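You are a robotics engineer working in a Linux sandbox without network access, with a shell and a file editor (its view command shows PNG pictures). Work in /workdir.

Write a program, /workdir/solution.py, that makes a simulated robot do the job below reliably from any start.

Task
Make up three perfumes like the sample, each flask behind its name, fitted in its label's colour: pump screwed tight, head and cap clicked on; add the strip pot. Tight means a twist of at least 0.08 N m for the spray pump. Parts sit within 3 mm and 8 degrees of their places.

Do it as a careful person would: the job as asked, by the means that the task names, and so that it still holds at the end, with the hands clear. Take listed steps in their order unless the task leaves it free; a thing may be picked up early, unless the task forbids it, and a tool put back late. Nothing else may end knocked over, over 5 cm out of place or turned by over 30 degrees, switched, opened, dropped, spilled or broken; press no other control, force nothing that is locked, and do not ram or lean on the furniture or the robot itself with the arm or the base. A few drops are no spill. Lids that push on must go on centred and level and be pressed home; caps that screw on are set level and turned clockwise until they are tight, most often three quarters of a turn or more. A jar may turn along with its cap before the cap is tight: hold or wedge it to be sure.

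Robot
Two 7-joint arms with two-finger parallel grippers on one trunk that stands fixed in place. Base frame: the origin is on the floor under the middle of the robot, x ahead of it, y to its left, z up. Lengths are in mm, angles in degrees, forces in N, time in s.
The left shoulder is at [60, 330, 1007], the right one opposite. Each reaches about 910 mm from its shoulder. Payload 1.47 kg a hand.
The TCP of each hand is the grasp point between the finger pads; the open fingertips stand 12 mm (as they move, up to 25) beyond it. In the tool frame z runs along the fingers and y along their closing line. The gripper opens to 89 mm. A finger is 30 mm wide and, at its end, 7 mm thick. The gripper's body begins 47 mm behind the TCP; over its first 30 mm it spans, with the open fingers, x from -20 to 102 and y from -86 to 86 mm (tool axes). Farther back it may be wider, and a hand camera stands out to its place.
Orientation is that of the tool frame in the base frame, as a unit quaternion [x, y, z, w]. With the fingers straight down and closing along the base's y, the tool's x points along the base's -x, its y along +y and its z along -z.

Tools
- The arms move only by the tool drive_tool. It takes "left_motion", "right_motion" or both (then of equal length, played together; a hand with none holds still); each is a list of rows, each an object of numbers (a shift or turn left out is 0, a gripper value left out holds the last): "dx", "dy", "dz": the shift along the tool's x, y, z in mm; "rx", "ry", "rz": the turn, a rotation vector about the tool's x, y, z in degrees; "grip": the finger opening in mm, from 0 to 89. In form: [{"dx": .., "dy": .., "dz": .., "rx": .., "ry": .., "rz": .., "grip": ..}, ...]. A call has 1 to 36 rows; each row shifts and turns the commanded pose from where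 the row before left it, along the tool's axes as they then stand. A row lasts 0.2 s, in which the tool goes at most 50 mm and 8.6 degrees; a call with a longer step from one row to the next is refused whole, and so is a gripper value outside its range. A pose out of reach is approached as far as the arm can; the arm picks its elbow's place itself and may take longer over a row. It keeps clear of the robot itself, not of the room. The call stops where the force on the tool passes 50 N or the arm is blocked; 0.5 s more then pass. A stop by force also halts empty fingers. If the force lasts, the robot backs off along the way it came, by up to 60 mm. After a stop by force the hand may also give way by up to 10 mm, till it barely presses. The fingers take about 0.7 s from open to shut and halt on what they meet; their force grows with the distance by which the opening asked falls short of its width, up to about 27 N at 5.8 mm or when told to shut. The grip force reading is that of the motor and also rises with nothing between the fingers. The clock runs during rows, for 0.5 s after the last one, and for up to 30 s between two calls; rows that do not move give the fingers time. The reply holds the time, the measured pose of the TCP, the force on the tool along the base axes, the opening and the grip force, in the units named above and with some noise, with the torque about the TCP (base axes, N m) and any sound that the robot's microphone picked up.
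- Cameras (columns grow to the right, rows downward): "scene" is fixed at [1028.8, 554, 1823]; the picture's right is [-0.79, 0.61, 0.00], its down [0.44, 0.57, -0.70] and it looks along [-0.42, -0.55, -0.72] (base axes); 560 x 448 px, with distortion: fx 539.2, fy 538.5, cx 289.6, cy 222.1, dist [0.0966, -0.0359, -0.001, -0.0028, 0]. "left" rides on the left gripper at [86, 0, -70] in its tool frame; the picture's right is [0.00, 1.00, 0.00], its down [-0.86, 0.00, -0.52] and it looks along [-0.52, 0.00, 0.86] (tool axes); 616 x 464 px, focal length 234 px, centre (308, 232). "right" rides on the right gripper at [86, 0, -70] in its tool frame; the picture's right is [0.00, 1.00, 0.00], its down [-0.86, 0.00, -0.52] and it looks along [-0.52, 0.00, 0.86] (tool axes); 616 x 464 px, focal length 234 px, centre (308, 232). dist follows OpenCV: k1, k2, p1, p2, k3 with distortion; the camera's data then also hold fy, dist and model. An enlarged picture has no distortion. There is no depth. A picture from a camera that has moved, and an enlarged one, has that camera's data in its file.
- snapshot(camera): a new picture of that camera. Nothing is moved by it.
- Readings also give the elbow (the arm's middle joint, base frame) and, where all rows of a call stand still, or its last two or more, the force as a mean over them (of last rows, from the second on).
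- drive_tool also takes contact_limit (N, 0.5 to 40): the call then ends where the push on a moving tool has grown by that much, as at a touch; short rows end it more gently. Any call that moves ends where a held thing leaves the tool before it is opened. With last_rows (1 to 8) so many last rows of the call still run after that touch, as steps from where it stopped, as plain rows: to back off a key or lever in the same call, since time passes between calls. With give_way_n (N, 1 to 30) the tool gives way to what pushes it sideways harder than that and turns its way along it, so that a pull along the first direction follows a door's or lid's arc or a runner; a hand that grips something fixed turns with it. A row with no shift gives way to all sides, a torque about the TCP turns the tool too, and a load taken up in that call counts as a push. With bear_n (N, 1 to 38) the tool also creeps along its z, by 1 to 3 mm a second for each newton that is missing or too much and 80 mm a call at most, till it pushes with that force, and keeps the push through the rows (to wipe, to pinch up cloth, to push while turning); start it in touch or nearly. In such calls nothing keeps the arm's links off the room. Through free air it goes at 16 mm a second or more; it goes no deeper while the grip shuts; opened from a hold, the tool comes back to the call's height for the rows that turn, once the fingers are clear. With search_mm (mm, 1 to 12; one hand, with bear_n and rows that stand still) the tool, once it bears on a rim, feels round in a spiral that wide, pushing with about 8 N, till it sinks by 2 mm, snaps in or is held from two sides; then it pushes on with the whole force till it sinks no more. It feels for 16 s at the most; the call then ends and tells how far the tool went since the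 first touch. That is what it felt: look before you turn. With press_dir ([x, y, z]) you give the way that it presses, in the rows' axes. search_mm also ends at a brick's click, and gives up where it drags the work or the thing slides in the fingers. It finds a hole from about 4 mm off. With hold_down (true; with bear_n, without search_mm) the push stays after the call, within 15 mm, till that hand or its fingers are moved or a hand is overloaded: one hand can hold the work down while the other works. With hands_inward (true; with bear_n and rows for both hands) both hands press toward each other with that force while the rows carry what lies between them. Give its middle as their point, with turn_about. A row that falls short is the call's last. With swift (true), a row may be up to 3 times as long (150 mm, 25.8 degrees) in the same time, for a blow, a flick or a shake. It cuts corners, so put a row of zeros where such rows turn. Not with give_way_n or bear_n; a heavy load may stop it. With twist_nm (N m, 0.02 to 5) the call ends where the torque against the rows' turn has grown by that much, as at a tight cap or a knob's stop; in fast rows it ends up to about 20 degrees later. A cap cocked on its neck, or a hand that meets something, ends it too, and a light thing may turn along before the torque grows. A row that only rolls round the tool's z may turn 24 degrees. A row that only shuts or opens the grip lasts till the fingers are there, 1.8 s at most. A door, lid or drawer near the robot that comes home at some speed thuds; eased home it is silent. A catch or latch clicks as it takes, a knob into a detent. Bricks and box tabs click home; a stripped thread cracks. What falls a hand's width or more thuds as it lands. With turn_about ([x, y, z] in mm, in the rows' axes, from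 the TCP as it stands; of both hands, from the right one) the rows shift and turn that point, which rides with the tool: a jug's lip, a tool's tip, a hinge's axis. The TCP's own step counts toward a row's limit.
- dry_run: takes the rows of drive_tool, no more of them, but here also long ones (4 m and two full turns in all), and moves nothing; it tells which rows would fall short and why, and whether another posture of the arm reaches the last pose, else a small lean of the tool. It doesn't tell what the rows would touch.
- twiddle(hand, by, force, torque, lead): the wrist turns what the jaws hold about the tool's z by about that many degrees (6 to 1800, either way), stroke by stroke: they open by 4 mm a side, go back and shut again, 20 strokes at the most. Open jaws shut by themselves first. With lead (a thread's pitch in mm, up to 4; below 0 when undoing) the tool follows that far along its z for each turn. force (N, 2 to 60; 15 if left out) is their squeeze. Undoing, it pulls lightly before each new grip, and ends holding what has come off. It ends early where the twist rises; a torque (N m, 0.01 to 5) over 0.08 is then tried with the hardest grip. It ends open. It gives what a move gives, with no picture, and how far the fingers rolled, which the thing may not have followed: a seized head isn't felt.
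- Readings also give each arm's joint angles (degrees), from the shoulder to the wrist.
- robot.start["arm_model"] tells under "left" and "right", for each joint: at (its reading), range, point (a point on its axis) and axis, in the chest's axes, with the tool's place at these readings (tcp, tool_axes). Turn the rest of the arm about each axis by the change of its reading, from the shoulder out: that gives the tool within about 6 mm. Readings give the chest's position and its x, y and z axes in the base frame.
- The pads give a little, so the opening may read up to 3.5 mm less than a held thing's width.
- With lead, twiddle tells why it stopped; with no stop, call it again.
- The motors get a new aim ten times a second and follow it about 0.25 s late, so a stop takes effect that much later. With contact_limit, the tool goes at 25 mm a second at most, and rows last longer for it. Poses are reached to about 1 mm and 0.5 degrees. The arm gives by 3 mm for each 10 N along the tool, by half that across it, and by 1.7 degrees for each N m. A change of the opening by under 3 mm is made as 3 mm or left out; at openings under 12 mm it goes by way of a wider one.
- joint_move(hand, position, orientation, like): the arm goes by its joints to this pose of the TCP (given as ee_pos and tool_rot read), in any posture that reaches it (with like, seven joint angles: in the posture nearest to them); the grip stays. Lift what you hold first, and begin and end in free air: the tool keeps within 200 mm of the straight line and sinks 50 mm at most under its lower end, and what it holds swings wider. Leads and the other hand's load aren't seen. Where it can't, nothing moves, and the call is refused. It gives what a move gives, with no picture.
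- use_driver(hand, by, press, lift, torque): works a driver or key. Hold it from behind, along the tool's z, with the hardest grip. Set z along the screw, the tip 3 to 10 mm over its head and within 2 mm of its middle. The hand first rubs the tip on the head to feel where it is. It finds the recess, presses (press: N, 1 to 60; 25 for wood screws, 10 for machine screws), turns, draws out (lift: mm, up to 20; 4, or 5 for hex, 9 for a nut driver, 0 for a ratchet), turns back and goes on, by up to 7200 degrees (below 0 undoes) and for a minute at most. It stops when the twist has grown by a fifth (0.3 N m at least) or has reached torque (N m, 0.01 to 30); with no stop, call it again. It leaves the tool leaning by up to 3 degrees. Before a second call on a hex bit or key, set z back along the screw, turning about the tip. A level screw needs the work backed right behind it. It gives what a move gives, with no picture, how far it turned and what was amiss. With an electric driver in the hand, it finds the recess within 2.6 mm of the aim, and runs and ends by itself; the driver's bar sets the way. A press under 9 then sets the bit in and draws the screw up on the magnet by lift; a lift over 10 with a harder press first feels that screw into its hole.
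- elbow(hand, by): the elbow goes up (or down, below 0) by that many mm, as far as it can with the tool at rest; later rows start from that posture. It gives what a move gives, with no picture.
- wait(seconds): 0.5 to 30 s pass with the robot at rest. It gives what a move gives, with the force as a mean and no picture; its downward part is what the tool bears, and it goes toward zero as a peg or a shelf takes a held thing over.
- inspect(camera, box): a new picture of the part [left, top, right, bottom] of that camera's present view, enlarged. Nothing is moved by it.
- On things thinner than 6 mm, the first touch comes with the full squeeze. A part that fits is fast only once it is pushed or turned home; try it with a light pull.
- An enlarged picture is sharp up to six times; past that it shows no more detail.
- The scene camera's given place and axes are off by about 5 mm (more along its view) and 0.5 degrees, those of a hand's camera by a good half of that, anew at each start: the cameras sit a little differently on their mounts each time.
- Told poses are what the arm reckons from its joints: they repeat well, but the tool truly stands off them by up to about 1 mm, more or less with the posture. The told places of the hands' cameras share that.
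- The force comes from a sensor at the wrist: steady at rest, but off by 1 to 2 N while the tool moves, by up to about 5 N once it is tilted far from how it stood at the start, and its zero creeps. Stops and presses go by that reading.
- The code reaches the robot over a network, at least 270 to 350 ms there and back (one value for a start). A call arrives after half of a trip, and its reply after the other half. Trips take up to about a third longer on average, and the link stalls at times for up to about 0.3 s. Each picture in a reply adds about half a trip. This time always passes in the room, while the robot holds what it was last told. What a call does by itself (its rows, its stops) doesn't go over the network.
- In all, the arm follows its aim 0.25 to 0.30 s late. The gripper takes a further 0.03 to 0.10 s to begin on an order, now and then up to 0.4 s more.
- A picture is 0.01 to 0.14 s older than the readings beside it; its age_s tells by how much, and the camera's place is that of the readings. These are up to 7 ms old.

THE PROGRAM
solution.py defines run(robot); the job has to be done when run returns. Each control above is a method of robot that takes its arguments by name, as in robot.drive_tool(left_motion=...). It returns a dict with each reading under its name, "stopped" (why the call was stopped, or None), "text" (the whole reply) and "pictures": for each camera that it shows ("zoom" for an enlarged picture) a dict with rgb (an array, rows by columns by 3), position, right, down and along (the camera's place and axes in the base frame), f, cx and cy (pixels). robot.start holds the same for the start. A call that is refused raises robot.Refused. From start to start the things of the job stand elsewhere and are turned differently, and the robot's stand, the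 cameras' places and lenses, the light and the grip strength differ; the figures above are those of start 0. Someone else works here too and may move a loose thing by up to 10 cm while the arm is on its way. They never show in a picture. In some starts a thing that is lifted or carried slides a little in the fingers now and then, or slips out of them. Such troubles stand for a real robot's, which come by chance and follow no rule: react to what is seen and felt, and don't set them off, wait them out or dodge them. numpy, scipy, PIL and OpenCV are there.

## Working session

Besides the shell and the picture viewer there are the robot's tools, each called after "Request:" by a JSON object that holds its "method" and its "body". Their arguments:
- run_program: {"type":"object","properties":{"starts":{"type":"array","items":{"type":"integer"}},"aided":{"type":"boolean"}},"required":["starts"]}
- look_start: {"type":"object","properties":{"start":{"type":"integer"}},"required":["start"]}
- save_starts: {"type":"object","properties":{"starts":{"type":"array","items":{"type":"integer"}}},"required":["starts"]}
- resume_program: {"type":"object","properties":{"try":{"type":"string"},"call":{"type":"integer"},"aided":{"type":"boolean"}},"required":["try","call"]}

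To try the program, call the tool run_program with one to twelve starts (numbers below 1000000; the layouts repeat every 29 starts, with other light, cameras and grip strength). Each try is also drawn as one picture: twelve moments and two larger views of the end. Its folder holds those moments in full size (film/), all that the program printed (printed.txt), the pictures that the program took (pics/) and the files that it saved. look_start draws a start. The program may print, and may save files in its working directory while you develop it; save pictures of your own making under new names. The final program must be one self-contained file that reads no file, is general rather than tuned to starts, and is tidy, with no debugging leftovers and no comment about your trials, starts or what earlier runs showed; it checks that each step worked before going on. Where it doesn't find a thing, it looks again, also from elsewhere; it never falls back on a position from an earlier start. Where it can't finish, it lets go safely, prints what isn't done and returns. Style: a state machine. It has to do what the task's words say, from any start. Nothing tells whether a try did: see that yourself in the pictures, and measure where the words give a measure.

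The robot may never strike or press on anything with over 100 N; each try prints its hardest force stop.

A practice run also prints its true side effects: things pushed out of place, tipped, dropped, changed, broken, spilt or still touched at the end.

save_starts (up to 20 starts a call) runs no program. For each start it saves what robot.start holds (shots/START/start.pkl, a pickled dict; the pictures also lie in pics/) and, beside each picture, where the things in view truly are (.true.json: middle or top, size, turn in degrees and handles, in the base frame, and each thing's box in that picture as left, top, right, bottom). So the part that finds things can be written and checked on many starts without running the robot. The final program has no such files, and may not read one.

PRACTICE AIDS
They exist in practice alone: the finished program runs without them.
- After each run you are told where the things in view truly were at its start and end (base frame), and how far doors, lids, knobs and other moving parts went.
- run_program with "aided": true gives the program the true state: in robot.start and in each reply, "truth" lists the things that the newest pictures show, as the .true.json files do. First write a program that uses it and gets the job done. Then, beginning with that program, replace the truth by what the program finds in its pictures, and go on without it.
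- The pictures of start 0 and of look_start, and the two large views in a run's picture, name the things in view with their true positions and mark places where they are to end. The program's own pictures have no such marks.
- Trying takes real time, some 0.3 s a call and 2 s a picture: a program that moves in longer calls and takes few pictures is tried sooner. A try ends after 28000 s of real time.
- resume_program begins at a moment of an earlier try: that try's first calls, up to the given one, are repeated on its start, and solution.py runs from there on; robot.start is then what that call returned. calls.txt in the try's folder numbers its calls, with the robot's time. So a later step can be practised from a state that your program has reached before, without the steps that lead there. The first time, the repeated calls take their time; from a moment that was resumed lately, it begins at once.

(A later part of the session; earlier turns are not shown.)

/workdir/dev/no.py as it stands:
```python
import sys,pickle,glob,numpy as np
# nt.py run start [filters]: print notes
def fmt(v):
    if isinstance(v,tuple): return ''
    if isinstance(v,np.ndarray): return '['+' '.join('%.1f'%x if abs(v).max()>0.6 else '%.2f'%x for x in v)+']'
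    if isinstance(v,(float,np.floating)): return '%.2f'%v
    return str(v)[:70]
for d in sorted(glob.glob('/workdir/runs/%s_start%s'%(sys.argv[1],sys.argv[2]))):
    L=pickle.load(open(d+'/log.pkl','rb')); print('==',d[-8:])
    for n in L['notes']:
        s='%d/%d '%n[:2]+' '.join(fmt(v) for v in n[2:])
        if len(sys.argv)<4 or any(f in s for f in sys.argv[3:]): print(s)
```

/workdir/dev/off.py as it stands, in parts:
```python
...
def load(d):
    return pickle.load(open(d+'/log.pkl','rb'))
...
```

Request:
{"method": "run_program", "body": {"starts": [20,4,9,10,16,23,27,13], "aided": true}}

```text
start 20: the program ran to its end; ended at 1279 s after 777 calls; force stops 0; side effects: none; picture: runs/018_start20/film.png
truly, at the start (base frame, mm): iris flask middle [616.0, 240.0, 799.0], turned -75.0 degrees; cedar flask middle [686.0, 240.0, 799.0], turned -110.0 degrees; rose flask middle [546.0, 240.0, 799.0], turned -82.0 degrees; strip pot middle [685.0, -364.0, 801.0], turned 176.0 degrees; spray pump middle [683.0, -140.0, 805.0], turned -90.0 degrees; spray head middle [553.0, -203.0, 774.0], turned -28.0 degrees; flask cap middle [686.0, 318.0, 786.0], turned -90.0 degrees; spray pump middle [547.0, -140.0, 805.0], turned -90.0 degrees; spray head middle [587.0, -205.0, 774.0], turned -90.0 degrees; flask cap middle [605.0, 323.0, 782.0], turned -157.0 degrees; spray pump middle [604.0, -169.0, 779.0], turned 135.0 degrees; spray head middle [637.0, -205.0, 774.0], turned -90.0 degrees; flask cap middle [541.0, 334.0, 782.0], turned -75.0 degrees; perfume stand middle [593.0, 50.0, 779.0], turned -90.0 degrees; craft board middle [615.0, 50.0, 787.0], turned -90.0 degrees; sample spray middle [703.0, 82.0, 818.0], turned -90.0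 degrees
truly, at the end (base frame, mm): iris flask middle [606.0, 142.0, 807.0], turned -90.0 degrees; cedar flask middle [606.0, 76.0, 807.0], turned 90.0 degrees; rose flask middle [605.0, 11.0, 807.0], turned -90.0 degrees; strip pot middle [605.0, -52.0, 817.0], turned -19.0 degrees; spray pump middle [606.0, 142.0, 819.0], turned -74.0 degrees; spray head middle [606.0, 142.0, 852.0], turned -13.0 degrees; flask cap middle [550.0, 442.0, 778.0], turned -103.0 degrees; spray pump middle [606.0, 76.0, 819.0], turned -104.0 degrees; flask cap middle [606.0, 76.0, 847.0], turned -123.0 degrees; spray pump middle [640.0, 253.0, 778.0], turned 125.0 degrees; spray head middle [637.0, -205.0, 774.0], turned -90.0 degrees; flask cap middle [539.0, 333.0, 783.0], turned -141.0 degrees
truly, parts that move: palette lid turns from 0 (shut) to 115 (open) degrees: -0 at the start, -0 to -0 on the way, -0 at the end; right bench drawer slides from 0 (shut) to 280 (open) mm: 0 at the start, 0 to 0 on the way, 0 at the end; left bench drawer slides from 0 (shut) to 280 (open) mm: 0 at the start, 0 to 0 on the way, 0 at the end; face brush head turns from 0 (shut) to 360 (open) degrees: 0 at the start, 0 to 0 on the way, 0 at the end
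[280] carry: there is no way for the red pump
[327] carry: there is no way for the red pump
plan: there is no way to take the red pump now
plan: there is no way to take the red pump now
plan: there is no way to take the red pump now
plan: there is no way to take the red pump now
plan: there is no way to take the red pump now
plan: there is no way to take the red pump now
plan: there is no way to take the red pump now
plan: there is no way to take the red pump now
plan: there is no way to take the red pump now
plan: there is no way to take the red pump now
check: the gold head is not at its place
look: the gold head is not where it was seen
plan: there is no way to take the gold head now
plan: there is no way to take the gold head now
plan: there is no way to take the gold head now
plan: there is no way to take the gold head now
plan: there is no way to take the gold head now
plan: there is no way to take the gold head now
plan: there is no way to take the gold head now
plan: there is no way to take the gold head now
[673] pick: the black cap is not where it was seen
not done: gold head, gold cap, red pump, red head, red cap
calls 777 t 1279.1 cpu 159

start 4: the program ran to its end; ended at 1034 s after 569 calls; force stops 0; side effects: none; picture: runs/018_start4/film.png
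truly, at the start (base frame, mm): iris flask middle [616.0, 140.0, 799.0], turned -75.0 degrees; cedar flask middle [670.0, 139.0, 799.0], turned 11.0 degrees; rose flask middle [563.0, 155.0, 799.0], turned 173.0 degrees; strip pot middle [708.0, -367.0, 809.0], turned 46.0 degrees; spray pump middle [683.0, -240.0, 805.0], turned -90.0 degrees; spray head middle [540.0, -317.0, 774.0], turned -15.0 degrees; flask cap middle [686.0, 218.0, 786.0], turned -90.0 degrees; spray pump middle [547.0, -240.0, 805.0], turned -90.0 degrees; spray head middle [587.0, -305.0, 774.0], turned -90.0 degrees; flask cap middle [630.0, 223.0, 782.0], turned 46.0 degrees; spray pump middle [629.0, -271.0, 779.0], turned 133.0 degrees; spray head middle [637.0, -305.0, 774.0], turned -90.0 degrees; flask cap middle [546.0, 218.0, 786.0], turned -90.0 degrees; perfume stand middle [592.0, -50.0, 779.0], turned -90.0 degrees; sample spray middle [702.0, -18.0, 818.0], turned -90.0 degrees; craft board middle [615.0, -50.0, 787.0], turned -90.0 degrees
truly, at the end (base frame, mm): iris flask middle [605.0, 41.0, 807.0], turned -90.0 degrees; cedar flask middle [605.0, -24.0, 807.0], turned 90.0 degrees; rose flask middle [605.0, -90.0, 807.0], turned -90.0 degrees; strip pot middle [604.0, -153.0, 817.0], turned 30.0 degrees; spray pump middle [605.0, 41.0, 819.0], turned -55.0 degrees; flask cap middle [605.0, 41.0, 847.0], turned -120.0 degrees; spray pump middle [605.0, -24.0, 819.0], turned -32.0 degrees; flask cap middle [605.0, -24.0, 847.0], turned -179.0 degrees; spray pump middle [605.0, -90.0, 819.0], turned -165.0 degrees; flask cap middle [605.0, -90.0, 847.0], turned -97.0 degrees
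truly, parts that move: palette lid turns from 0 (shut) to 115 (open) degrees: -0 at the start, -0 to -0 on the way, -0 at the end; right bench drawer slides from 0 (shut) to 280 (open) mm: 0 at the start, 0 to 0 on the way, 0 at the end; left bench drawer slides from 0 (shut) to 280 (open) mm: 0 at the start, 0 to 0 on the way, 0 at the end
done: three perfumes and the strip pot are on the stand
calls 569 t 1033.3 cpu 56

start 9: the program ran to its end; ended at 945 s after 502 calls; force stops 0; side effects: none; picture: runs/018_start9/film.png
truly, at the start (base frame, mm): iris flask middle [634.0, 90.0, 799.0], turned 90.0 degrees; cedar flask middle [686.0, 90.0, 799.0], turned -110.0 degrees; rose flask middle [539.0, 105.0, 799.0], turned -110.0 degrees; strip pot middle [547.0, -418.0, 809.0], turned 27.0 degrees; spray pump middle [683.0, -290.0, 805.0], turned -90.0 degrees; spray head middle [551.0, -364.0, 774.0], turned -36.0 degrees; flask cap middle [676.0, 183.0, 782.0], turned -131.0 degrees; spray pump middle [547.0, -290.0, 805.0], turned -90.0 degrees; spray head middle [587.0, -355.0, 774.0], turned -90.0 degrees; flask cap middle [616.0, 168.0, 786.0], turned -90.0 degrees; spray pump middle [615.0, -290.0, 805.0], turned -90.0 degrees; spray head middle [637.0, -355.0, 774.0], turned -90.0 degrees; flask cap middle [546.0, 168.0, 786.0], turned -90.0 degrees; perfume stand middle [592.0, -100.0, 779.0], turned -90.0 degrees; craft board middle [615.0, -100.0, 787.0], turned -90.0 degrees; sample spray middle [702.0, -68.0, 818.0], turned -90.0 degrees
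truly, at the end (base frame, mm): iris flask middle [606.0, -9.0, 807.0], turned 90.0 degrees; cedar flask middle [605.0, -75.0, 807.0], turned -90.0 degrees; rose flask middle [605.0, -141.0, 807.0], turned -90.0 degrees; strip pot middle [604.0, -203.0, 817.0], turned 117.0 degrees; spray pump middle [606.0, -9.0, 819.0], turned -134.0 degrees; flask cap middle [606.0, -9.0, 847.0], turned 104.0 degrees; spray pump middle [605.0, -75.0, 819.0], turned -163.0 degrees; flask cap middle [605.0, -75.0, 847.0], turned -83.0 degrees; spray pump middle [605.0, -141.0, 819.0], turned -41.0 degrees; flask cap middle [605.0, -141.0, 847.0], turned 172.0 degrees
truly, parts that move: palette lid turns from 0 (shut) to 115 (open) degrees: -0 at the start, -0 to -0 on the way, -0 at the end; right bench drawer slides from 0 (shut) to 280 (open) mm: 0 at the start, 0 to 0 on the way, 0 at the end; left bench drawer slides from 0 (shut) to 280 (open) mm: 0 at the start, 0 to 0 on the way, 0 at the end
done: three perfumes and the strip pot are on the stand
calls 502 t 945.0 cpu 51

start 10: the program ran to its end; ended at 1153 s after 621 calls; force stops 0; side effects: none; picture: runs/018_start10/film.png
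truly, at the start (base frame, mm): iris flask middle [618.0, 210.0, 799.0], turned -8.0 degrees; cedar flask middle [686.0, 190.0, 799.0], turned -110.0 degrees; rose flask middle [546.0, 190.0, 799.0], turned -82.0 degrees; strip pot middle [609.0, -370.0, 775.0], turned 178.0 degrees; spray pump middle [683.0, -190.0, 805.0], turned -90.0 degrees; spray head middle [537.0, -255.0, 774.0], turned -90.0 degrees; flask cap middle [682.0, 252.0, 782.0], turned -116.0 degrees; spray pump middle [547.0, -190.0, 805.0], turned -90.0 degrees; spray head middle [587.0, -255.0, 774.0], turned -90.0 degrees; flask cap middle [616.0, 268.0, 786.0], turned -90.0 degrees; spray pump middle [615.0, -190.0, 805.0], turned -90.0 degrees; spray head middle [651.0, -241.0, 774.0], turned -72.0 degrees; flask cap middle [546.0, 268.0, 786.0], turned -90.0 degrees; perfume stand middle [593.0, 0.0, 779.0], turned -90.0 degrees; craft board middle [615.0, 0.0, 787.0], turned -90.0 degrees; sample spray middle [703.0, 32.0, 818.0], turned -90.0 degrees
truly, at the end (base frame, mm): iris flask middle [605.0, 92.0, 807.0], turned 90.0 degrees; cedar flask middle [605.0, 26.0, 807.0], turned 91.0 degrees; rose flask middle [605.0, -40.0, 807.0], turned -90.0 degrees; strip pot middle [604.0, -101.0, 817.0], turned -11.0 degrees; spray pump middle [605.0, 92.0, 819.0], turned -78.0 degrees; spray head middle [605.0, 92.0, 852.0], turned -168.0 degrees; flask cap middle [605.0, 92.0, 847.0], turned -11.0 degrees; spray pump middle [605.0, 26.0, 819.0], turned 178.0 degrees; flask cap middle [605.0, 26.0, 847.0], turned -56.0 degrees; spray pump middle [605.0, -40.0, 819.0], turned -44.0 degrees; flask cap middle [605.0, -40.0, 847.0], turned 88.0 degrees
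truly, parts that move: palette lid turns from 0 (shut) to 115 (open) degrees: -0 at the start, -0 to -0 on the way, -0 at the end; right bench drawer slides from 0 (shut) to 280 (open) mm: 0 at the start, 0 to 0 on the way, 0 at the end; left bench drawer slides from 0 (shut) to 280 (open) mm: 0 at the start, 0 to 0 on the way, 0 at the end
[402] pick: the gold cap is not where it was seen
[486] carry: the left hand was stopped: stopped in row 9 (left hand): the held thing left the tool; the commanded pose is now the measured one
done: three perfumes and the strip pot are on the stand
calls 621 t 1153.2 cpu 70

start 16: the program ran to its end; ended at 1008 s after 572 calls; force stops 0; side effects: none; picture: runs/018_start16/film.png
truly, at the start (base frame, mm): iris flask middle [671.0, 80.0, 799.0], turned 133.0 degrees; cedar flask middle [736.0, 90.0, 799.0], turned -110.0 degrees; rose flask middle [596.0, 90.0, 799.0], turned -82.0 degrees; strip pot middle [730.0, -237.0, 809.0], turned 144.0 degrees; spray pump middle [733.0, -290.0, 805.0], turned -90.0 degrees; spray head middle [587.0, -355.0, 774.0], turned -90.0 degrees; flask cap middle [736.0, 168.0, 786.0], turned -90.0 degrees; spray pump middle [597.0, -290.0, 805.0], turned -90.0 degrees; spray head middle [637.0, -355.0, 774.0], turned -90.0 degrees; flask cap middle [652.0, 170.0, 782.0], turned 11.0 degrees; spray pump middle [665.0, -290.0, 805.0], turned -90.0 degrees; spray head middle [687.0, -355.0, 774.0], turned -90.0 degrees; flask cap middle [596.0, 187.0, 782.0], turned -2.0 degrees; perfume stand middle [642.0, -100.0, 779.0], turned -90.0 degrees; craft board middle [665.0, -100.0, 787.0], turned -90.0 degrees; sample spray middle [752.0, -68.0, 818.0], turned -90.0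 degrees
truly, at the end (base frame, mm): iris flask middle [655.0, -8.0, 807.0], turned 90.0 degrees; cedar flask middle [655.0, -74.0, 807.0], turned -90.0 degrees; rose flask middle [655.0, -140.0, 807.0], turned -90.0 degrees; strip pot middle [655.0, -202.0, 817.0], turned -122.0 degrees; spray pump middle [655.0, -8.0, 819.0], turned -75.0 degrees; spray head middle [655.0, -8.0, 853.0], turned -17.0 degrees; flask cap middle [655.0, -8.0, 847.0], turned 180.0 degrees; spray pump middle [655.0, -74.0, 819.0], turned -20.0 degrees; flask cap middle [655.0, -74.0, 847.0], turned -140.0 degrees; spray pump middle [655.0, -140.0, 819.0], turned -28.0 degrees; flask cap middle [655.0, -140.0, 847.0], turned -150.0 degrees
truly, parts that move: palette lid turns from 0 (shut) to 115 (open) degrees: -0 at the start, -0 to -0 on the way, -0 at the end; right bench drawer slides from 0 (shut) to 280 (open) mm: 0 at the start, 0 to 0 on the way, 0 at the end; left bench drawer slides from 0 (shut) to 280 (open) mm: 0 at the start, 0 to 0 on the way, 0 at the end
[368] pick: the gold cap is not where it was seen
done: three perfumes and the strip pot are on the stand
calls 572 t 1007.9 cpu 53

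start 23: the program ran to its end; ended at 1052 s after 590 calls; force stops 0; side effects: none; picture: runs/018_start23/film.png
truly, at the start (base frame, mm): iris flask middle [616.0, 90.0, 799.0], turned -75.0 degrees; cedar flask middle [672.0, 110.0, 799.0], turned -12.0 degrees; rose flask middle [552.0, 110.0, 799.0], turned -123.0 degrees; strip pot middle [652.0, -469.0, 775.0], turned 2.0 degrees; spray pump middle [702.0, -260.0, 778.0], turned 79.0 degrees; spray head middle [537.0, -355.0, 774.0], turned -90.0 degrees; flask cap middle [686.0, 168.0, 786.0], turned -90.0 degrees; spray pump middle [547.0, -290.0, 805.0], turned -90.0 degrees; spray head middle [587.0, -355.0, 774.0], turned -90.0 degrees; flask cap middle [626.0, 165.0, 782.0], turned 167.0 degrees; spray pump middle [615.0, -290.0, 805.0], turned -90.0 degrees; spray head middle [637.0, -355.0, 774.0], turned -90.0 degrees; flask cap middle [546.0, 168.0, 786.0], turned -90.0 degrees; perfume stand middle [592.0, -100.0, 779.0], turned -90.0 degrees; craft board middle [615.0, -100.0, 787.0], turned -90.0 degrees; sample spray middle [702.0, -68.0, 818.0], turned -90.0 degrees
truly, at the end (base frame, mm): iris flask middle [605.0, -8.0, 807.0], turned -91.0 degrees; cedar flask middle [605.0, -74.0, 807.0], turned 90.0 degrees; rose flask middle [605.0, -140.0, 807.0], turned -90.0 degrees; strip pot middle [605.0, -201.0, 817.0], turned -169.0 degrees; spray pump middle [605.0, -8.0, 819.0], turned 91.0 degrees; spray head middle [605.0, -8.0, 852.0], turned -148.0 degrees; flask cap middle [605.0, -8.0, 847.0], turned 157.0 degrees; spray pump middle [605.0, -74.0, 819.0], turned -156.0 degrees; flask cap middle [605.0, -74.0, 847.0], turned 50.0 degrees; spray pump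 middle [605.0, -140.0, 819.0], turned -144.0 degrees; flask cap middle [605.0, -140.0, 847.0], turned -48.0 degrees
truly, parts that move: palette lid turns from 0 (shut) to 115 (open) degrees: -0 at the start, -0 to -0 on the way, -0 at the end; right bench drawer slides from 0 (shut) to 280 (open) mm: 0 at the start, 0 to 0 on the way, 0 at the end; left bench drawer slides from 0 (shut) to 280 (open) mm: 0 at the start, 0 to 0 on the way, 0 at the end
[391] pick: the gold cap is not where it was seen
done: three perfumes and the strip pot are on the stand
calls 590 t 1051.5 cpu 62

start 27: the program ran to its end; ended at 1028 s after 552 calls; force stops 0; side effects: none; picture: runs/018_start27/film.png
truly, at the start (base frame, mm): iris flask middle [615.0, 140.0, 799.0], turned -75.0 degrees; cedar flask middle [697.0, 126.0, 799.0], turned -40.0 degrees; rose flask middle [565.0, 121.0, 799.0], turned 69.0 degrees; strip pot middle [797.0, -178.0, 776.0], turned -84.0 degrees; spray pump middle [684.0, -240.0, 805.0], turned -90.0 degrees; spray head middle [559.0, -294.0, 774.0], turned 70.0 degrees; flask cap middle [685.0, 218.0, 786.0], turned -90.0 degrees; spray pump middle [548.0, -240.0, 805.0], turned -90.0 degrees; spray head middle [601.0, -312.0, 774.0], turned 162.0 degrees; flask cap middle [615.0, 218.0, 786.0], turned -90.0 degrees; spray pump middle [616.0, -240.0, 805.0], turned -90.0 degrees; spray head middle [638.0, -305.0, 774.0], turned -90.0 degrees; flask cap middle [553.0, 206.0, 782.0], turned -70.0 degrees; perfume stand middle [593.0, -50.0, 779.0], turned -90.0 degrees; craft board middle [615.0, -50.0, 787.0], turned -90.0 degrees; sample spray middle [702.0, -18.0, 818.0], turned -90.0 degrees
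truly, at the end (base frame, mm): iris flask middle [605.0, 42.0, 807.0], turned -90.0 degrees; cedar flask middle [605.0, -23.0, 807.0], turned -90.0 degrees; rose flask middle [605.0, -89.0, 807.0], turned 90.0 degrees; strip pot middle [605.0, -151.0, 817.0], turned -59.0 degrees; spray pump middle [605.0, 42.0, 819.0], turned -1.0 degrees; flask cap middle [605.0, 42.0, 847.0], turned -105.0 degrees; spray pump middle [605.0, -23.0, 819.0], turned 177.0 degrees; spray head middle [605.0, -23.0, 852.0], turned 124.0 degrees; flask cap middle [605.0, -23.0, 847.0], turned -26.0 degrees; spray pump middle [605.0, -89.0, 819.0], turned -175.0 degrees; flask cap middle [605.0, -89.0, 847.0], turned -78.0 degrees
truly, parts that move: palette lid turns from 0 (shut) to 115 (open) degrees: -0 at the start, -0 to -0 on the way, -0 at the end; right bench drawer slides from 0 (shut) to 280 (open) mm: 0 at the start, 0 to 0 on the way, 0 at the end; left bench drawer slides from 0 (shut) to 280 (open) mm: 0 at the start, 0 to 0 on the way, 0 at the end; face brush head turns from 0 (shut) to 360 (open) degrees: 0 at the start, 0 to 0 on the way, 0 at the end; face brush button slides from 0 (shut) to 2 (open) mm: -0 at the start, -0 to -0 on the way, -0 at the end
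done: three perfumes and the strip pot are on the stand
calls 552 t 1027.6 cpu 54

start 13: the program ran to its end; ended at 1013 s after 569 calls; force stops 0; side effects: none; picture: runs/018_start13/film.png
truly, at the start (base frame, mm): iris flask middle [653.0, 55.0, 799.0], turned 131.0 degrees; cedar flask middle [736.0, 40.0, 799.0], turned -110.0 degrees; rose flask middle [596.0, 40.0, 799.0], turned -82.0 degrees; strip pot middle [763.0, -466.0, 809.0], turned 25.0 degrees; spray pump middle [733.0, -340.0, 805.0], turned -90.0 degrees; spray head middle [572.0, -419.0, 774.0], turned -100.0 degrees; flask cap middle [736.0, 118.0, 786.0], turned -90.0 degrees; spray pump middle [597.0, -340.0, 805.0], turned -90.0 degrees; spray head middle [637.0, -405.0, 774.0], turned -90.0 degrees; flask cap middle [648.0, 124.0, 782.0], turned 51.0 degrees; spray pump middle [665.0, -340.0, 805.0], turned -90.0 degrees; spray head middle [687.0, -405.0, 774.0], turned -90.0 degrees; flask cap middle [583.0, 107.0, 782.0], turned 130.0 degrees; perfume stand middle [642.0, -150.0, 779.0], turned -90.0 degrees; craft board middle [665.0, -150.0, 787.0], turned -90.0 degrees; sample spray middle [752.0, -118.0, 818.0], turned -90.0 degrees
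truly, at the end (base frame, mm): iris flask middle [655.0, -59.0, 807.0], turned 90.0 degrees; cedar flask middle [655.0, -124.0, 807.0], turned -90.0 degrees; rose flask middle [655.0, -191.0, 807.0], turned -90.0 degrees; strip pot middle [654.0, -253.0, 817.0], turned 134.0 degrees; spray pump middle [655.0, -59.0, 819.0], turned -121.0 degrees; flask cap middle [655.0, -59.0, 847.0], turned 176.0 degrees; spray pump middle [655.0, -124.0, 819.0], turned -5.0 degrees; flask cap middle [655.0, -124.0, 847.0], turned -155.0 degrees; spray pump middle [655.0, -191.0, 819.0], turned 137.0 degrees; flask cap middle [655.0, -191.0, 847.0], turned -53.0 degrees
truly, parts that move: palette lid turns from 0 (shut) to 115 (open) degrees: -0 at the start, -0 to -0 on the way, -0 at the end; right bench drawer slides from 0 (shut) to 280 (open) mm: 0 at the start, 0 to 0 on the way, 0 at the end; left bench drawer slides from 0 (shut) to 280 (open) mm: 0 at the start, 0 to 0 on the way, 0 at the end
done: three perfumes and the strip pot are on the stand
calls 569 t 1013.0 cpu 48
```

```bash
cd /workdir/dev; python3 no.py 018 20 "red pump" "gold head" | grep -v "offers\|scan" | cut -c1-100 | awk '!/look/ || ++n<7' | head -50; python3 - <<'E'
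import pickle
L=pickle.load(open('/workdir/runs/018_start20/log.pkl','rb'))
k=0
for c in L['calls']:
    if c['name']=='dry_run' and 'every row' not in c['extra']:
        k+=1
        if k<9: print(c['n'],c['state'],c['extra'][:260].replace('\n',' '),c['read']['left_joint angles'] if 'left_motion' in c['kw'] else c['read']['right_joint angles'])
print(k)
E
```

```text
== _start20
251/39 look red pump 0.95 [-0.2 1.7 -0.0] 
254/39 plan red pump 0 r15.7 12/80>23/-56 w17 REST
255/40 there red pump 0.43 [0.32 -0.35 -0.00] 0.39 
257/41 there red pump 0.02 [-0.16 -0.05 -0.00] 0.14 
258/41 grip red pump 14.00 17.30
263/41 set red pump 0 [-0.44 -0.42 -0.08]
271/42 look red pump 0.93 [1.7 -2.8 -0.0] 
274/42 plan red pump 0 l7.4 10/-70>80/99 w21
275/43 there red pump 1.00 [-0.9 0.2 -0.0] 1.00 
277/44 there red pump 0.95 [-1.3 -0.0 -0.1] 1.00 
278/44 grip red pump 21.10 21.40
280/44 TROUBLE CARRY there is no way for the red pump
318/53 look red pump 1.00 [0.14 -0.25 -0.01] 
321/53 plan red pump 0 l7.4 9/8>80/99 w21
322/54 there red pump 0.97 [-0.11 -0.27 -0.05] 1.00 
324/55 there red pump 0.94 [0.30 -0.15 -0.06] 1.00 
325/55 grip red pump 21.10 21.40
327/55 TROUBLE CARRY there is no way for the red pump
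364/64 look red pump 1.00 [-0.6 0.0 -0.0] 
391/70 look red pump 1.00 [0.32 -0.05 -0.01] 
412/74 look red pump 1.00 [-0.16 -0.10 -0.01] 
454/82 ends gold head 0.02 0.30
459/82 plan gold head 0 l5.0 20/-39>19/-63 w13
460/83 there gold head 1.00 [-0.1 -1.6 -0.0] 1.00 
462/84 there gold head 0.96 [-0.4 -1.8 -0.0] 1.00 
463/84 grip gold head 13.30 13.80
467/84 set gold head 0 [-0.8 -0.3 0.3]
475/84 pressed gold head False -4.49
488/84 pushed gold head True [-0.6 -0.4 1.2]
490/85 check gold head 0.00 [-1.0 1.3 0.3]
493/86 check gold head 0.12 [1.3 0.3 -0.2]
594/112 ends gold head 0.55 0.54
603/115 ends gold head 0.55 0.54
612/118 ends gold head 0.54 0.55
621/121 ends gold head 0.55 0.52
630/124 ends gold head 0.54 0.53
639/127 ends gold head 0.55 0.56
649/130 ends gold head 0.57 0.55
658/133 ends gold head 0.55 0.54
279 carry red pump left hand would fall short: row 6, 7, 8 (row 6: joint 1 at its end (1 is at the shoulder); short by 20.0 mm and 13.0 degrees; another posture of the arm reaches the last pose) [135.6, -56.7, -104.8, 111.4, -67.3, 75.2, -30.6]
280 carry red pump left hand would fall short: row 7, 8, 9 (row 7: joint 1 at its end (1 is at the shoulder); short by 7.0 mm and 4.0 degrees; another posture of the arm reaches the last pose) [135.6, -56.7, -104.8, 111.4, -67.3, 75.2, -30.6]
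326 carry red pump left hand would fall short: row 5, 6 (row 5: joint 1 at its end (1 is at the shoulder); short by 59.0 mm and 23.0 degrees; another posture of the arm reaches the last pose) [139.3, -53.1, -117.0, 98.3, -45.8, 71.6, 37.1]
327 carry red pump left hand would fall short: row 5, 6, 7 (row 5: joint 1 at its end (1 is at the shoulder); short by 6.0 mm and 3.0 degrees; another posture of the arm reaches the last pose) [139.3, -53.1, -117.0, 98.3, -45.8, 71.6, 37.1]
365 plan red pump left hand would fall short: row 8, 9 (row 8: joint 1 at its end (1 is at the shoulder); short by 58.0 mm and 19.0 degrees; another posture of the arm reaches the last pose) [112.5, -28.0, -101.9, 123.7, -46.7, 37.6, 32.6]
366 plan red pump left hand would fall short: row 8, 9 (row 8: joint 1, 5 at its end (1 is at the shoulder); short by 11.0 mm and 3.0 degrees; another posture of the arm reaches the last pose) [112.5, -28.0, -101.9, 123.7, -46.7, 37.6, 32.6]
392 plan red pump left hand would fall short: row 10, 11 (row 10: joint 1 at its end (1 is at the shoulder); short by 58.0 mm and 19.0 degrees; another posture of the arm reaches the last pose) [113.4, -56.3, -97.8, 103.5, -44.3, 60.8, -41.6]
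393 plan red pump left hand would fall short: row 10, 11 (row 10: joint 1, 5 at its end (1 is at the shoulder); short by 10.0 mm and 3.0 degrees; another posture of the arm reaches the last pose) [113.4, -56.3, -97.8, 103.5, -44.3, 60.8, -41.6]
25
```

```bash
cd /workdir; ls dev runs; wc -l dev/p[0-9]*.py solution.py
```

```text
dev:
a1.py
a2.py
a3.py
a4.py
build.sh
cal.pkl
cl.py
dbg.py
drop.py
e1.py
e2.py
e3.py
e4.py
e5.py
e6.py
e7.py
e8.py
e9.py
ih.py
lib0.py
lv.py
no.py
off.py
p0_base.py
p1_arm.py
p2_view.py
p3_stand.py
p4_things.py
p5_site.py
p6_plan.py
p7_job.py
pr.py
sol_v2_dbg.txt
st.py
t1.py
t10.py
t2.py
t3.py
t4.py
t5.py
t6.py
t7.py
t8.py
t9.py
vis0.py

runs:
002_start1
004_start0
005_start6
006_start6
007_start6
008_start6
009_start10
010_start6
011_start6
012_start6
013_start6
014_start1
014_start4
015_start30
015_start35
015_start37
015_start39
015_start41
015_start45
015_start48
015_start49
015_start50
015_start52
015_start54
015_start55
016_start1
016_start2
016_start3
016_start6
017_start11
017_start12
017_start19
017_start20
017_start22
017_start4
017_start5
017_start7
017_start8
017_start9
018_start10
018_start13
018_start16
018_start20
018_start23
018_start27
018_start4
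018_start9
   104 dev/p0_base.py
   231 dev/p1_arm.py
   130 dev/p2_view.py
   155 dev/p3_stand.py
   178 dev/p4_things.py
   115 dev/p5_site.py
   255 dev/p6_plan.py
   552 dev/p7_job.py
  1770 solution.py
  3490 total
```

```bash
cd /workdir/dev; cat p0_base.py p1_arm.py
```

```text
"""Makes up three perfumes on the marble stand and adds the strip pot.

Lengths are in mm, angles in degrees, forces in N, all in the robot's base frame.
"""
import itertools
import math
from dataclasses import dataclass, field
from enum import Enum, auto
from functools import cached_property, lru_cache

import cv2
import numpy as np
from scipy.optimize import least_squares
from scipy.spatial.transform import Rotation

# ---------------------------------------------------------------- geometry

X, Y, Z = np.eye(3)
FINGERS_DOWN = np.diag([1.0, -1.0, -1.0])


def vec(*values):
    return np.array(values, float)


def unit(v):
    return v / np.maximum(np.linalg.norm(v, axis=-1, keepdims=True), 1e-9)


def dot(a, b):
    return (a * b).sum(-1)


def angle_between(a, b):
    return np.degrees(np.arccos(np.clip(dot(a, b), -1, 1)))


def rot(v):
    """Rotation matrix (or matrices) of a rotation vector in degrees."""
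    return Rotation.from_rotvec(np.asarray(v, float), degrees=True).as_matrix()


def rotvec(R):
    return Rotation.from_matrix(R).as_rotvec(degrees=True)


def wrap(angle):
    return (angle + 180.0) % 360.0 - 180.0


def heading(v):
    return math.degrees(math.atan2(v[1], v[0]))


def tool_axes(yaw, lean):
    """Tool axes with the camera side toward yaw and the fingers leaning that way."""
    return rot(Z * yaw) @ rot(-Y * lean) @ FINGERS_DOWN


def swing_twist(R):
    """Splits tool axes into a swing away from straight down and a yaw."""
    axis = np.cross(-Z, R[:, 2])
    swing = unit(axis) * math.degrees(math.atan2(np.linalg.norm(axis), -R[2, 2]))
    return swing, heading(rot(-swing) @ R[:, 0])


@dataclass
class Pose:
    p: np.ndarray
    R: np.ndarray = field(default_factory=lambda: np.eye(3))

    def __matmul__(self, other):
        return Pose(self.p + self.R @ other.p, self.R @ other.R)

    def __call__(self, points):
        return np.asarray(points, float) @ self.R.T + self.p

    def inverse(self):
        return Pose(-self.R.T @ self.p, self.R.T)

    def shifted(self, shift):
        return Pose(self.p + shift, self.R)

    def turn_to(self, other):
        return np.linalg.norm(rotvec(self.R.T @ other.R))


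def upright(p, yaw=0.0):
    return Pose(np.array(p, float), rot(Z * yaw))


def softened(errors, scale):
    """Errors whose squares grow only slowly beyond scale, so that outliers count for little."""
    return np.sign(errors) * scale * np.sqrt(np.log1p((errors / scale) ** 2))


def corners_of(box):
    """The eight corners of a box given by its low and high corner."""
    return np.array(list(itertools.product(*np.transpose(box))), float)


class Trouble(Exception):
    """A step did not go as planned."""


# ---------------------------------------------------------------- the arms

CAMERA = Pose(vec(86, 0, -70), np.array([[0, -0.856, -0.517], [1, 0, 0], [0, -0.517, 0.856]]))
SHOULDERS = {"left": vec(60, 330, 1007), "right": vec(60, -330, 1007)}
UPPER_ARM, FOREARM, WRIST_OFFSET, HAND_LENGTH = 297.7, 351.2, 76.0, 247.0
OPEN = 88.0


def fingertip(opening):
    """How far the fingertips stand beyond the TCP; they swing on 55 mm links."""
    return math.sqrt(55.0 ** 2 - (opening / 2 - 9.0) ** 2) - 29.9


def hand_boxes(opening):
    """The fingers, the knuckles and the body of the hand as boxes in the tool frame."""
    half, tip = opening / 2, fingertip(opening)

    def pair(*boxes):
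        return [np.array(box, float) * (1, side, 1) for box in boxes for side in (1, -1)]

    fingers = pair(((-15.5, half, tip - 10), (15.5, half + 7, tip)),
                   ((-15.5, half, tip - 44), (15.5, half + 13, tip - 10)))
    knuckles = pair(((-16, half - 4, tip - 56), (16, half + 22, tip - 44)),
                    ((-16, half - 12, tip - 66), (16, half + 38, tip - 54)),
                    ((-10, 40, tip - 100), (10, max(half + 44, 60), tip - 64)))
    body = np.array([((-24, -52, -75), (24, 52, -47)), ((-38, -52, -190), (38, 52, -75)),
                     ((-64, -20, -122), (-38, 20, -76)), ((38, -17, -100), (107, 17, -58)),
                     ((-55, -55, -300), (55, 55, -190))], float)
    return fingers, knuckles, list(body)


@lru_cache(maxsize=None)
def hand_points(opening):
    """Points on the fingers' edges, and on the surface of the rest of the hand."""
    def sampled(boxes, spacing, faces):
        points = []
        for low, high in boxes:
            axes = [np.linspace(a, b, math.ceil(abs(b - a) / spacing) + 1) for a, b in zip(low, high)]
            grid = np.array(list(itertools.product(*axes)))
            points.append(grid[((grid == low) | (grid == high)).sum(1) >= faces])
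        return np.vstack(points).astype(np.float32)

    fingers, knuckles, body = hand_boxes(opening)
    return sampled(fingers, 6, 2), np.vstack([sampled(knuckles, 17, 2), sampled(body, 27, 1)])


class Arm:
    """One arm with its gripper and camera."""

    def __init__(self, robot, name, readings):
        self.robot, self.name, self.readings = robot, name, readings
        self.shoulder = SHOULDERS[name]
        self.side = np.sign(self.shoulder[1])
        self.mount, self.white = np.zeros(6), np.full(3, 170.0)
        self.bias = np.zeros(3)
        self.aim = self.pose
        model = robot.start["arm_model"][name]
        self.roll_sign = -np.sign(np.dot(model["axis"][6], np.array(model["tool_axes"])[2]))

    def read(self, what):
        return np.array(self.readings[f"{self.name}_{what}"], float)

    @property
    def pose(self):
        return Pose(self.read("ee_pos"), Rotation.from_quat(self.read("tool_rot")).as_matrix())

    @property
    def opening(self):
        return float(self.read("opening"))

    # -- what the arm can do

    def bearing(self, pose):
        """Direction from the shoulder to the wrist."""
        return heading(pose.p - HAND_LENGTH * pose.R[:, 2] - self.shoulder)

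    def roll(self, pose):
        """How far the camera side is turned from the arm's own direction."""
        return wrap(swing_twist(pose.R)[1] - self.bearing(pose))

    def strain(self, p, R):
        """For TCP poses, a cost that grows toward the end of the reach and the wrist's limits."""
        along = R[..., 2]
        flange = p - HAND_LENGTH * along - self.shoulder
        forearm = unit(flange)
        for _ in range(3):
            aside = unit(forearm - dot(forearm, along)[..., None] * along)
            line = flange - WRIST_OFFSET * aside
            span, level = np.linalg.norm(line, axis=-1), unit(np.cross(Z, line))
            cosine = (span ** 2 + FOREARM ** 2 - UPPER_ARM ** 2) / (2 * span * FOREARM)
            dip = np.arccos(np.minimum(cosine, 1.0))[..., None] + math.radians(12.7)
            forearm = np.cos(dip) * unit(line) + np.sin(dip) * np.cross(level, unit(line))
        slack = UPPER_ARM + FOREARM - span
        swivel = abs(np.degrees(np.arctan2(dot(along, level), dot(along, np.cross(level, forearm)))))
        bend, roll = angle_between(forearm, along), angle_between(aside, R[..., 0])
        excess = ((45 - slack) / 12, (28 - bend) / 12, (swivel - 60) / 30, (roll - 90) / 40)
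        cost = sum(np.maximum(e, 0) ** 2 for e in excess)
        return np.where((slack < 10) | (span < 250) | (roll > 155) | (swivel > 140), np.inf, cost)

    # -- paths

    def between(self, a, b, step, turn=8.4, roll=None):
        """Poses from a to b, turning the way that the last joint allows."""
        (swing_a, yaw_a), (swing_b, _) = swing_twist(a.R), swing_twist(b.R)
        roll_a = self.roll(a) if roll is None else roll + wrap(self.roll(a) - roll)
        spin = self.roll(b) - roll_a + wrap(self.bearing(b) - self.bearing(a))
        sweep = math.hypot(spin, np.linalg.norm(swing_b - swing_a)) * 1.05
        count = max(1, math.ceil(np.linalg.norm(b.p - a.p) / step), math.ceil(sweep / turn))
        while True:
            poses = [Pose(a.p + t * (b.p - a.p),
                          rot(swing_a + t * (swing_b - swing_a)) @ tool_axes(yaw_a + t * spin, 0))
                     for t in np.arange(count + 1) / count]
            if all(np.linalg.norm(rotvec(u.R.T @ v.R)) <= turn for u, v in zip(poses, poses[1:])):
                return poses[1:]
            count += 1

    def route(self, goals, step, turn=8.4):
        """Poses from the present aim through the goals."""
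        joints = self.read("joint angles")
        roll = self.roll_sign * (joints[6] + joints[4] * math.cos(math.radians(joints[5])))
        poses = [self.aim]
        for goal in goals:
            poses += self.between(poses[-1], goal, step, turn, roll if len(poses) == 1 else None)
        return poses[1:]

    def rows(self, poses):
        steps = [a.inverse() @ b for a, b in zip([self.aim] + poses, poses)]
        names = ("dx", "dy", "dz", "rx", "ry", "rz")
        return [dict(zip(names, map(float, np.r_[s.p, rotvec(s.R)]))) for s in steps]

    def can_follow(self, goals):
        rows = self.rows(self.route(goals, step=300.0, turn=30.0))
        try:
            return "every row is in reach" in self.robot.dry_run(**{f"{self.name}_motion": rows})["text"]
        except self.robot.Refused:
            return False

    # -- moving

    def drive(self, rows, **options):
        self.readings.update(self.robot.drive_tool(**{f"{self.name}_motion": rows}, **options))
        return self.readings["stopped"]

    def follow(self, poses, opening=None, **options):
        """Drives through the poses; returns why the arm was stopped, if it was."""
        for first in range(0, len(poses), 36):
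            part = poses[first:first + 36]
            rows = self.rows(part)
            if opening is not None:
                rows[0]["grip"] = float(opening)
            stopped = self.drive(rows, **options)
            astray = np.linalg.norm(self.pose.p - part[-1].p) > 2.5 or self.pose.turn_to(part[-1]) > 1.2
            self.aim = self.pose if stopped or astray else part[-1]
            if stopped:
                return stopped
        return None

    def go(self, *goals, step=35.0, opening=None):
        """Moves through free air, with a pause at each corner, and checks that the hand got there."""
        poses = []
        for pose in self.route(goals, step):
            poses += [pose] * (1 + any(np.allclose(pose.p, goal.p) for goal in goals[:-1]))
        stopped = self.follow(poses, opening)
        if not stopped and self.aim is not poses[-1] and np.linalg.norm(self.pose.p - goals[-1].p) < 30:
            stopped = self.follow(self.route(goals[-1:], step))
        if stopped:
            raise Trouble(f"the {self.name} hand was stopped: {stopped}")
        if np.linalg.norm(self.pose.p - goals[-1].p) > 4 or self.pose.turn_to(goals[-1]) > 3:
            raise Trouble(f"the {self.name} hand fell short of its goal")

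    def swing_to(self, goal):
        """Goes to the goal by the joints, in whatever posture reaches it."""
        orientation = Rotation.from_matrix(goal.R).as_quat().tolist()
        self.readings.update(self.robot.joint_move(hand=self.name, position=goal.p.tolist(), orientation=orientation))
        self.aim = self.pose

    def feel(self, goal, limit, step=2.5):
        """Moves toward the goal till the hand meets something; tells if it did."""
        stopped = self.follow(self.route([goal], step), contact_limit=limit)
        if stopped and "force" not in stopped:
            raise Trouble(f"the {self.name} hand was stopped: {stopped}")
        return bool(stopped)

    def press(self, force, floor):
        """Pushes straight down till a click, that force or that height, and eases off; tells if it clicked.

        The arm gives under load, so each push also takes back the hand's drift to the side.
        """
        line, tare, clicked = self.pose, self.read("contact_force")[2], False
        for _ in range(30):
            load = self.read("contact_force")[2] - tare
            if clicked or load > force or self.pose.p[2] < floor:
                break
            aim = Pose(self.aim.p + (line.p - self.pose.p) * (1, 1, 0) - 2.5 * Z, line.R @ self.pose.R.T @ self.aim.R)
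            stopped = self.drive(self.rows([aim]))
            clicked = any(sound in self.readings["text"] for sound in ("snap", "click"))
            self.aim = self.pose if stopped else aim
            if stopped:
                raise Trouble(f"the {self.name} hand was stopped: {stopped}")
        note("press", load, clicked)
        self.go(Pose(vec(*line.p[:2], self.pose.p[2] + 0.3), line.R))
        return clicked

    def grip(self, opening):
        self.drive([{"grip": float(opening)}])
        return self.opening

    # -- looking

    def picture(self, centre, zoom):
        """An enlarged picture around a pixel of the camera's view."""
        half = vec(308, 232) / zoom
        centre = np.clip(centre, half, vec(616, 464) - half)
        box = [int(round(v)) for v in np.r_[centre - half, centre + half]]
        reply = self.robot.inspect(camera=self.name, box=box)
        return View(reply["pictures"]["zoom"], self.pose, self.opening, self.mount, self.white)

    def look_at(self, point, radius):
        """A picture that shows a ball of that radius around the point."""
        q = (self.pose @ CAMERA).inverse()(point)
        zoom = np.clip(q[2] ** 2 / (radius * np.linalg.norm(q)), 1.05, 6)
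        return self.picture(vec(308, 232) + 234 * q[:2] / q[2], zoom)


def viewpoint(point, distance, yaw, lean, above=0.0):
    """The TCP pose that shows the point this many degrees above the picture's middle."""
    R = tool_axes(yaw, lean)
    sight = CAMERA.R @ unit(vec(0, -math.tan(math.radians(above)), 1))
    return Pose(point - R @ (CAMERA.p + distance * sight), R)
```

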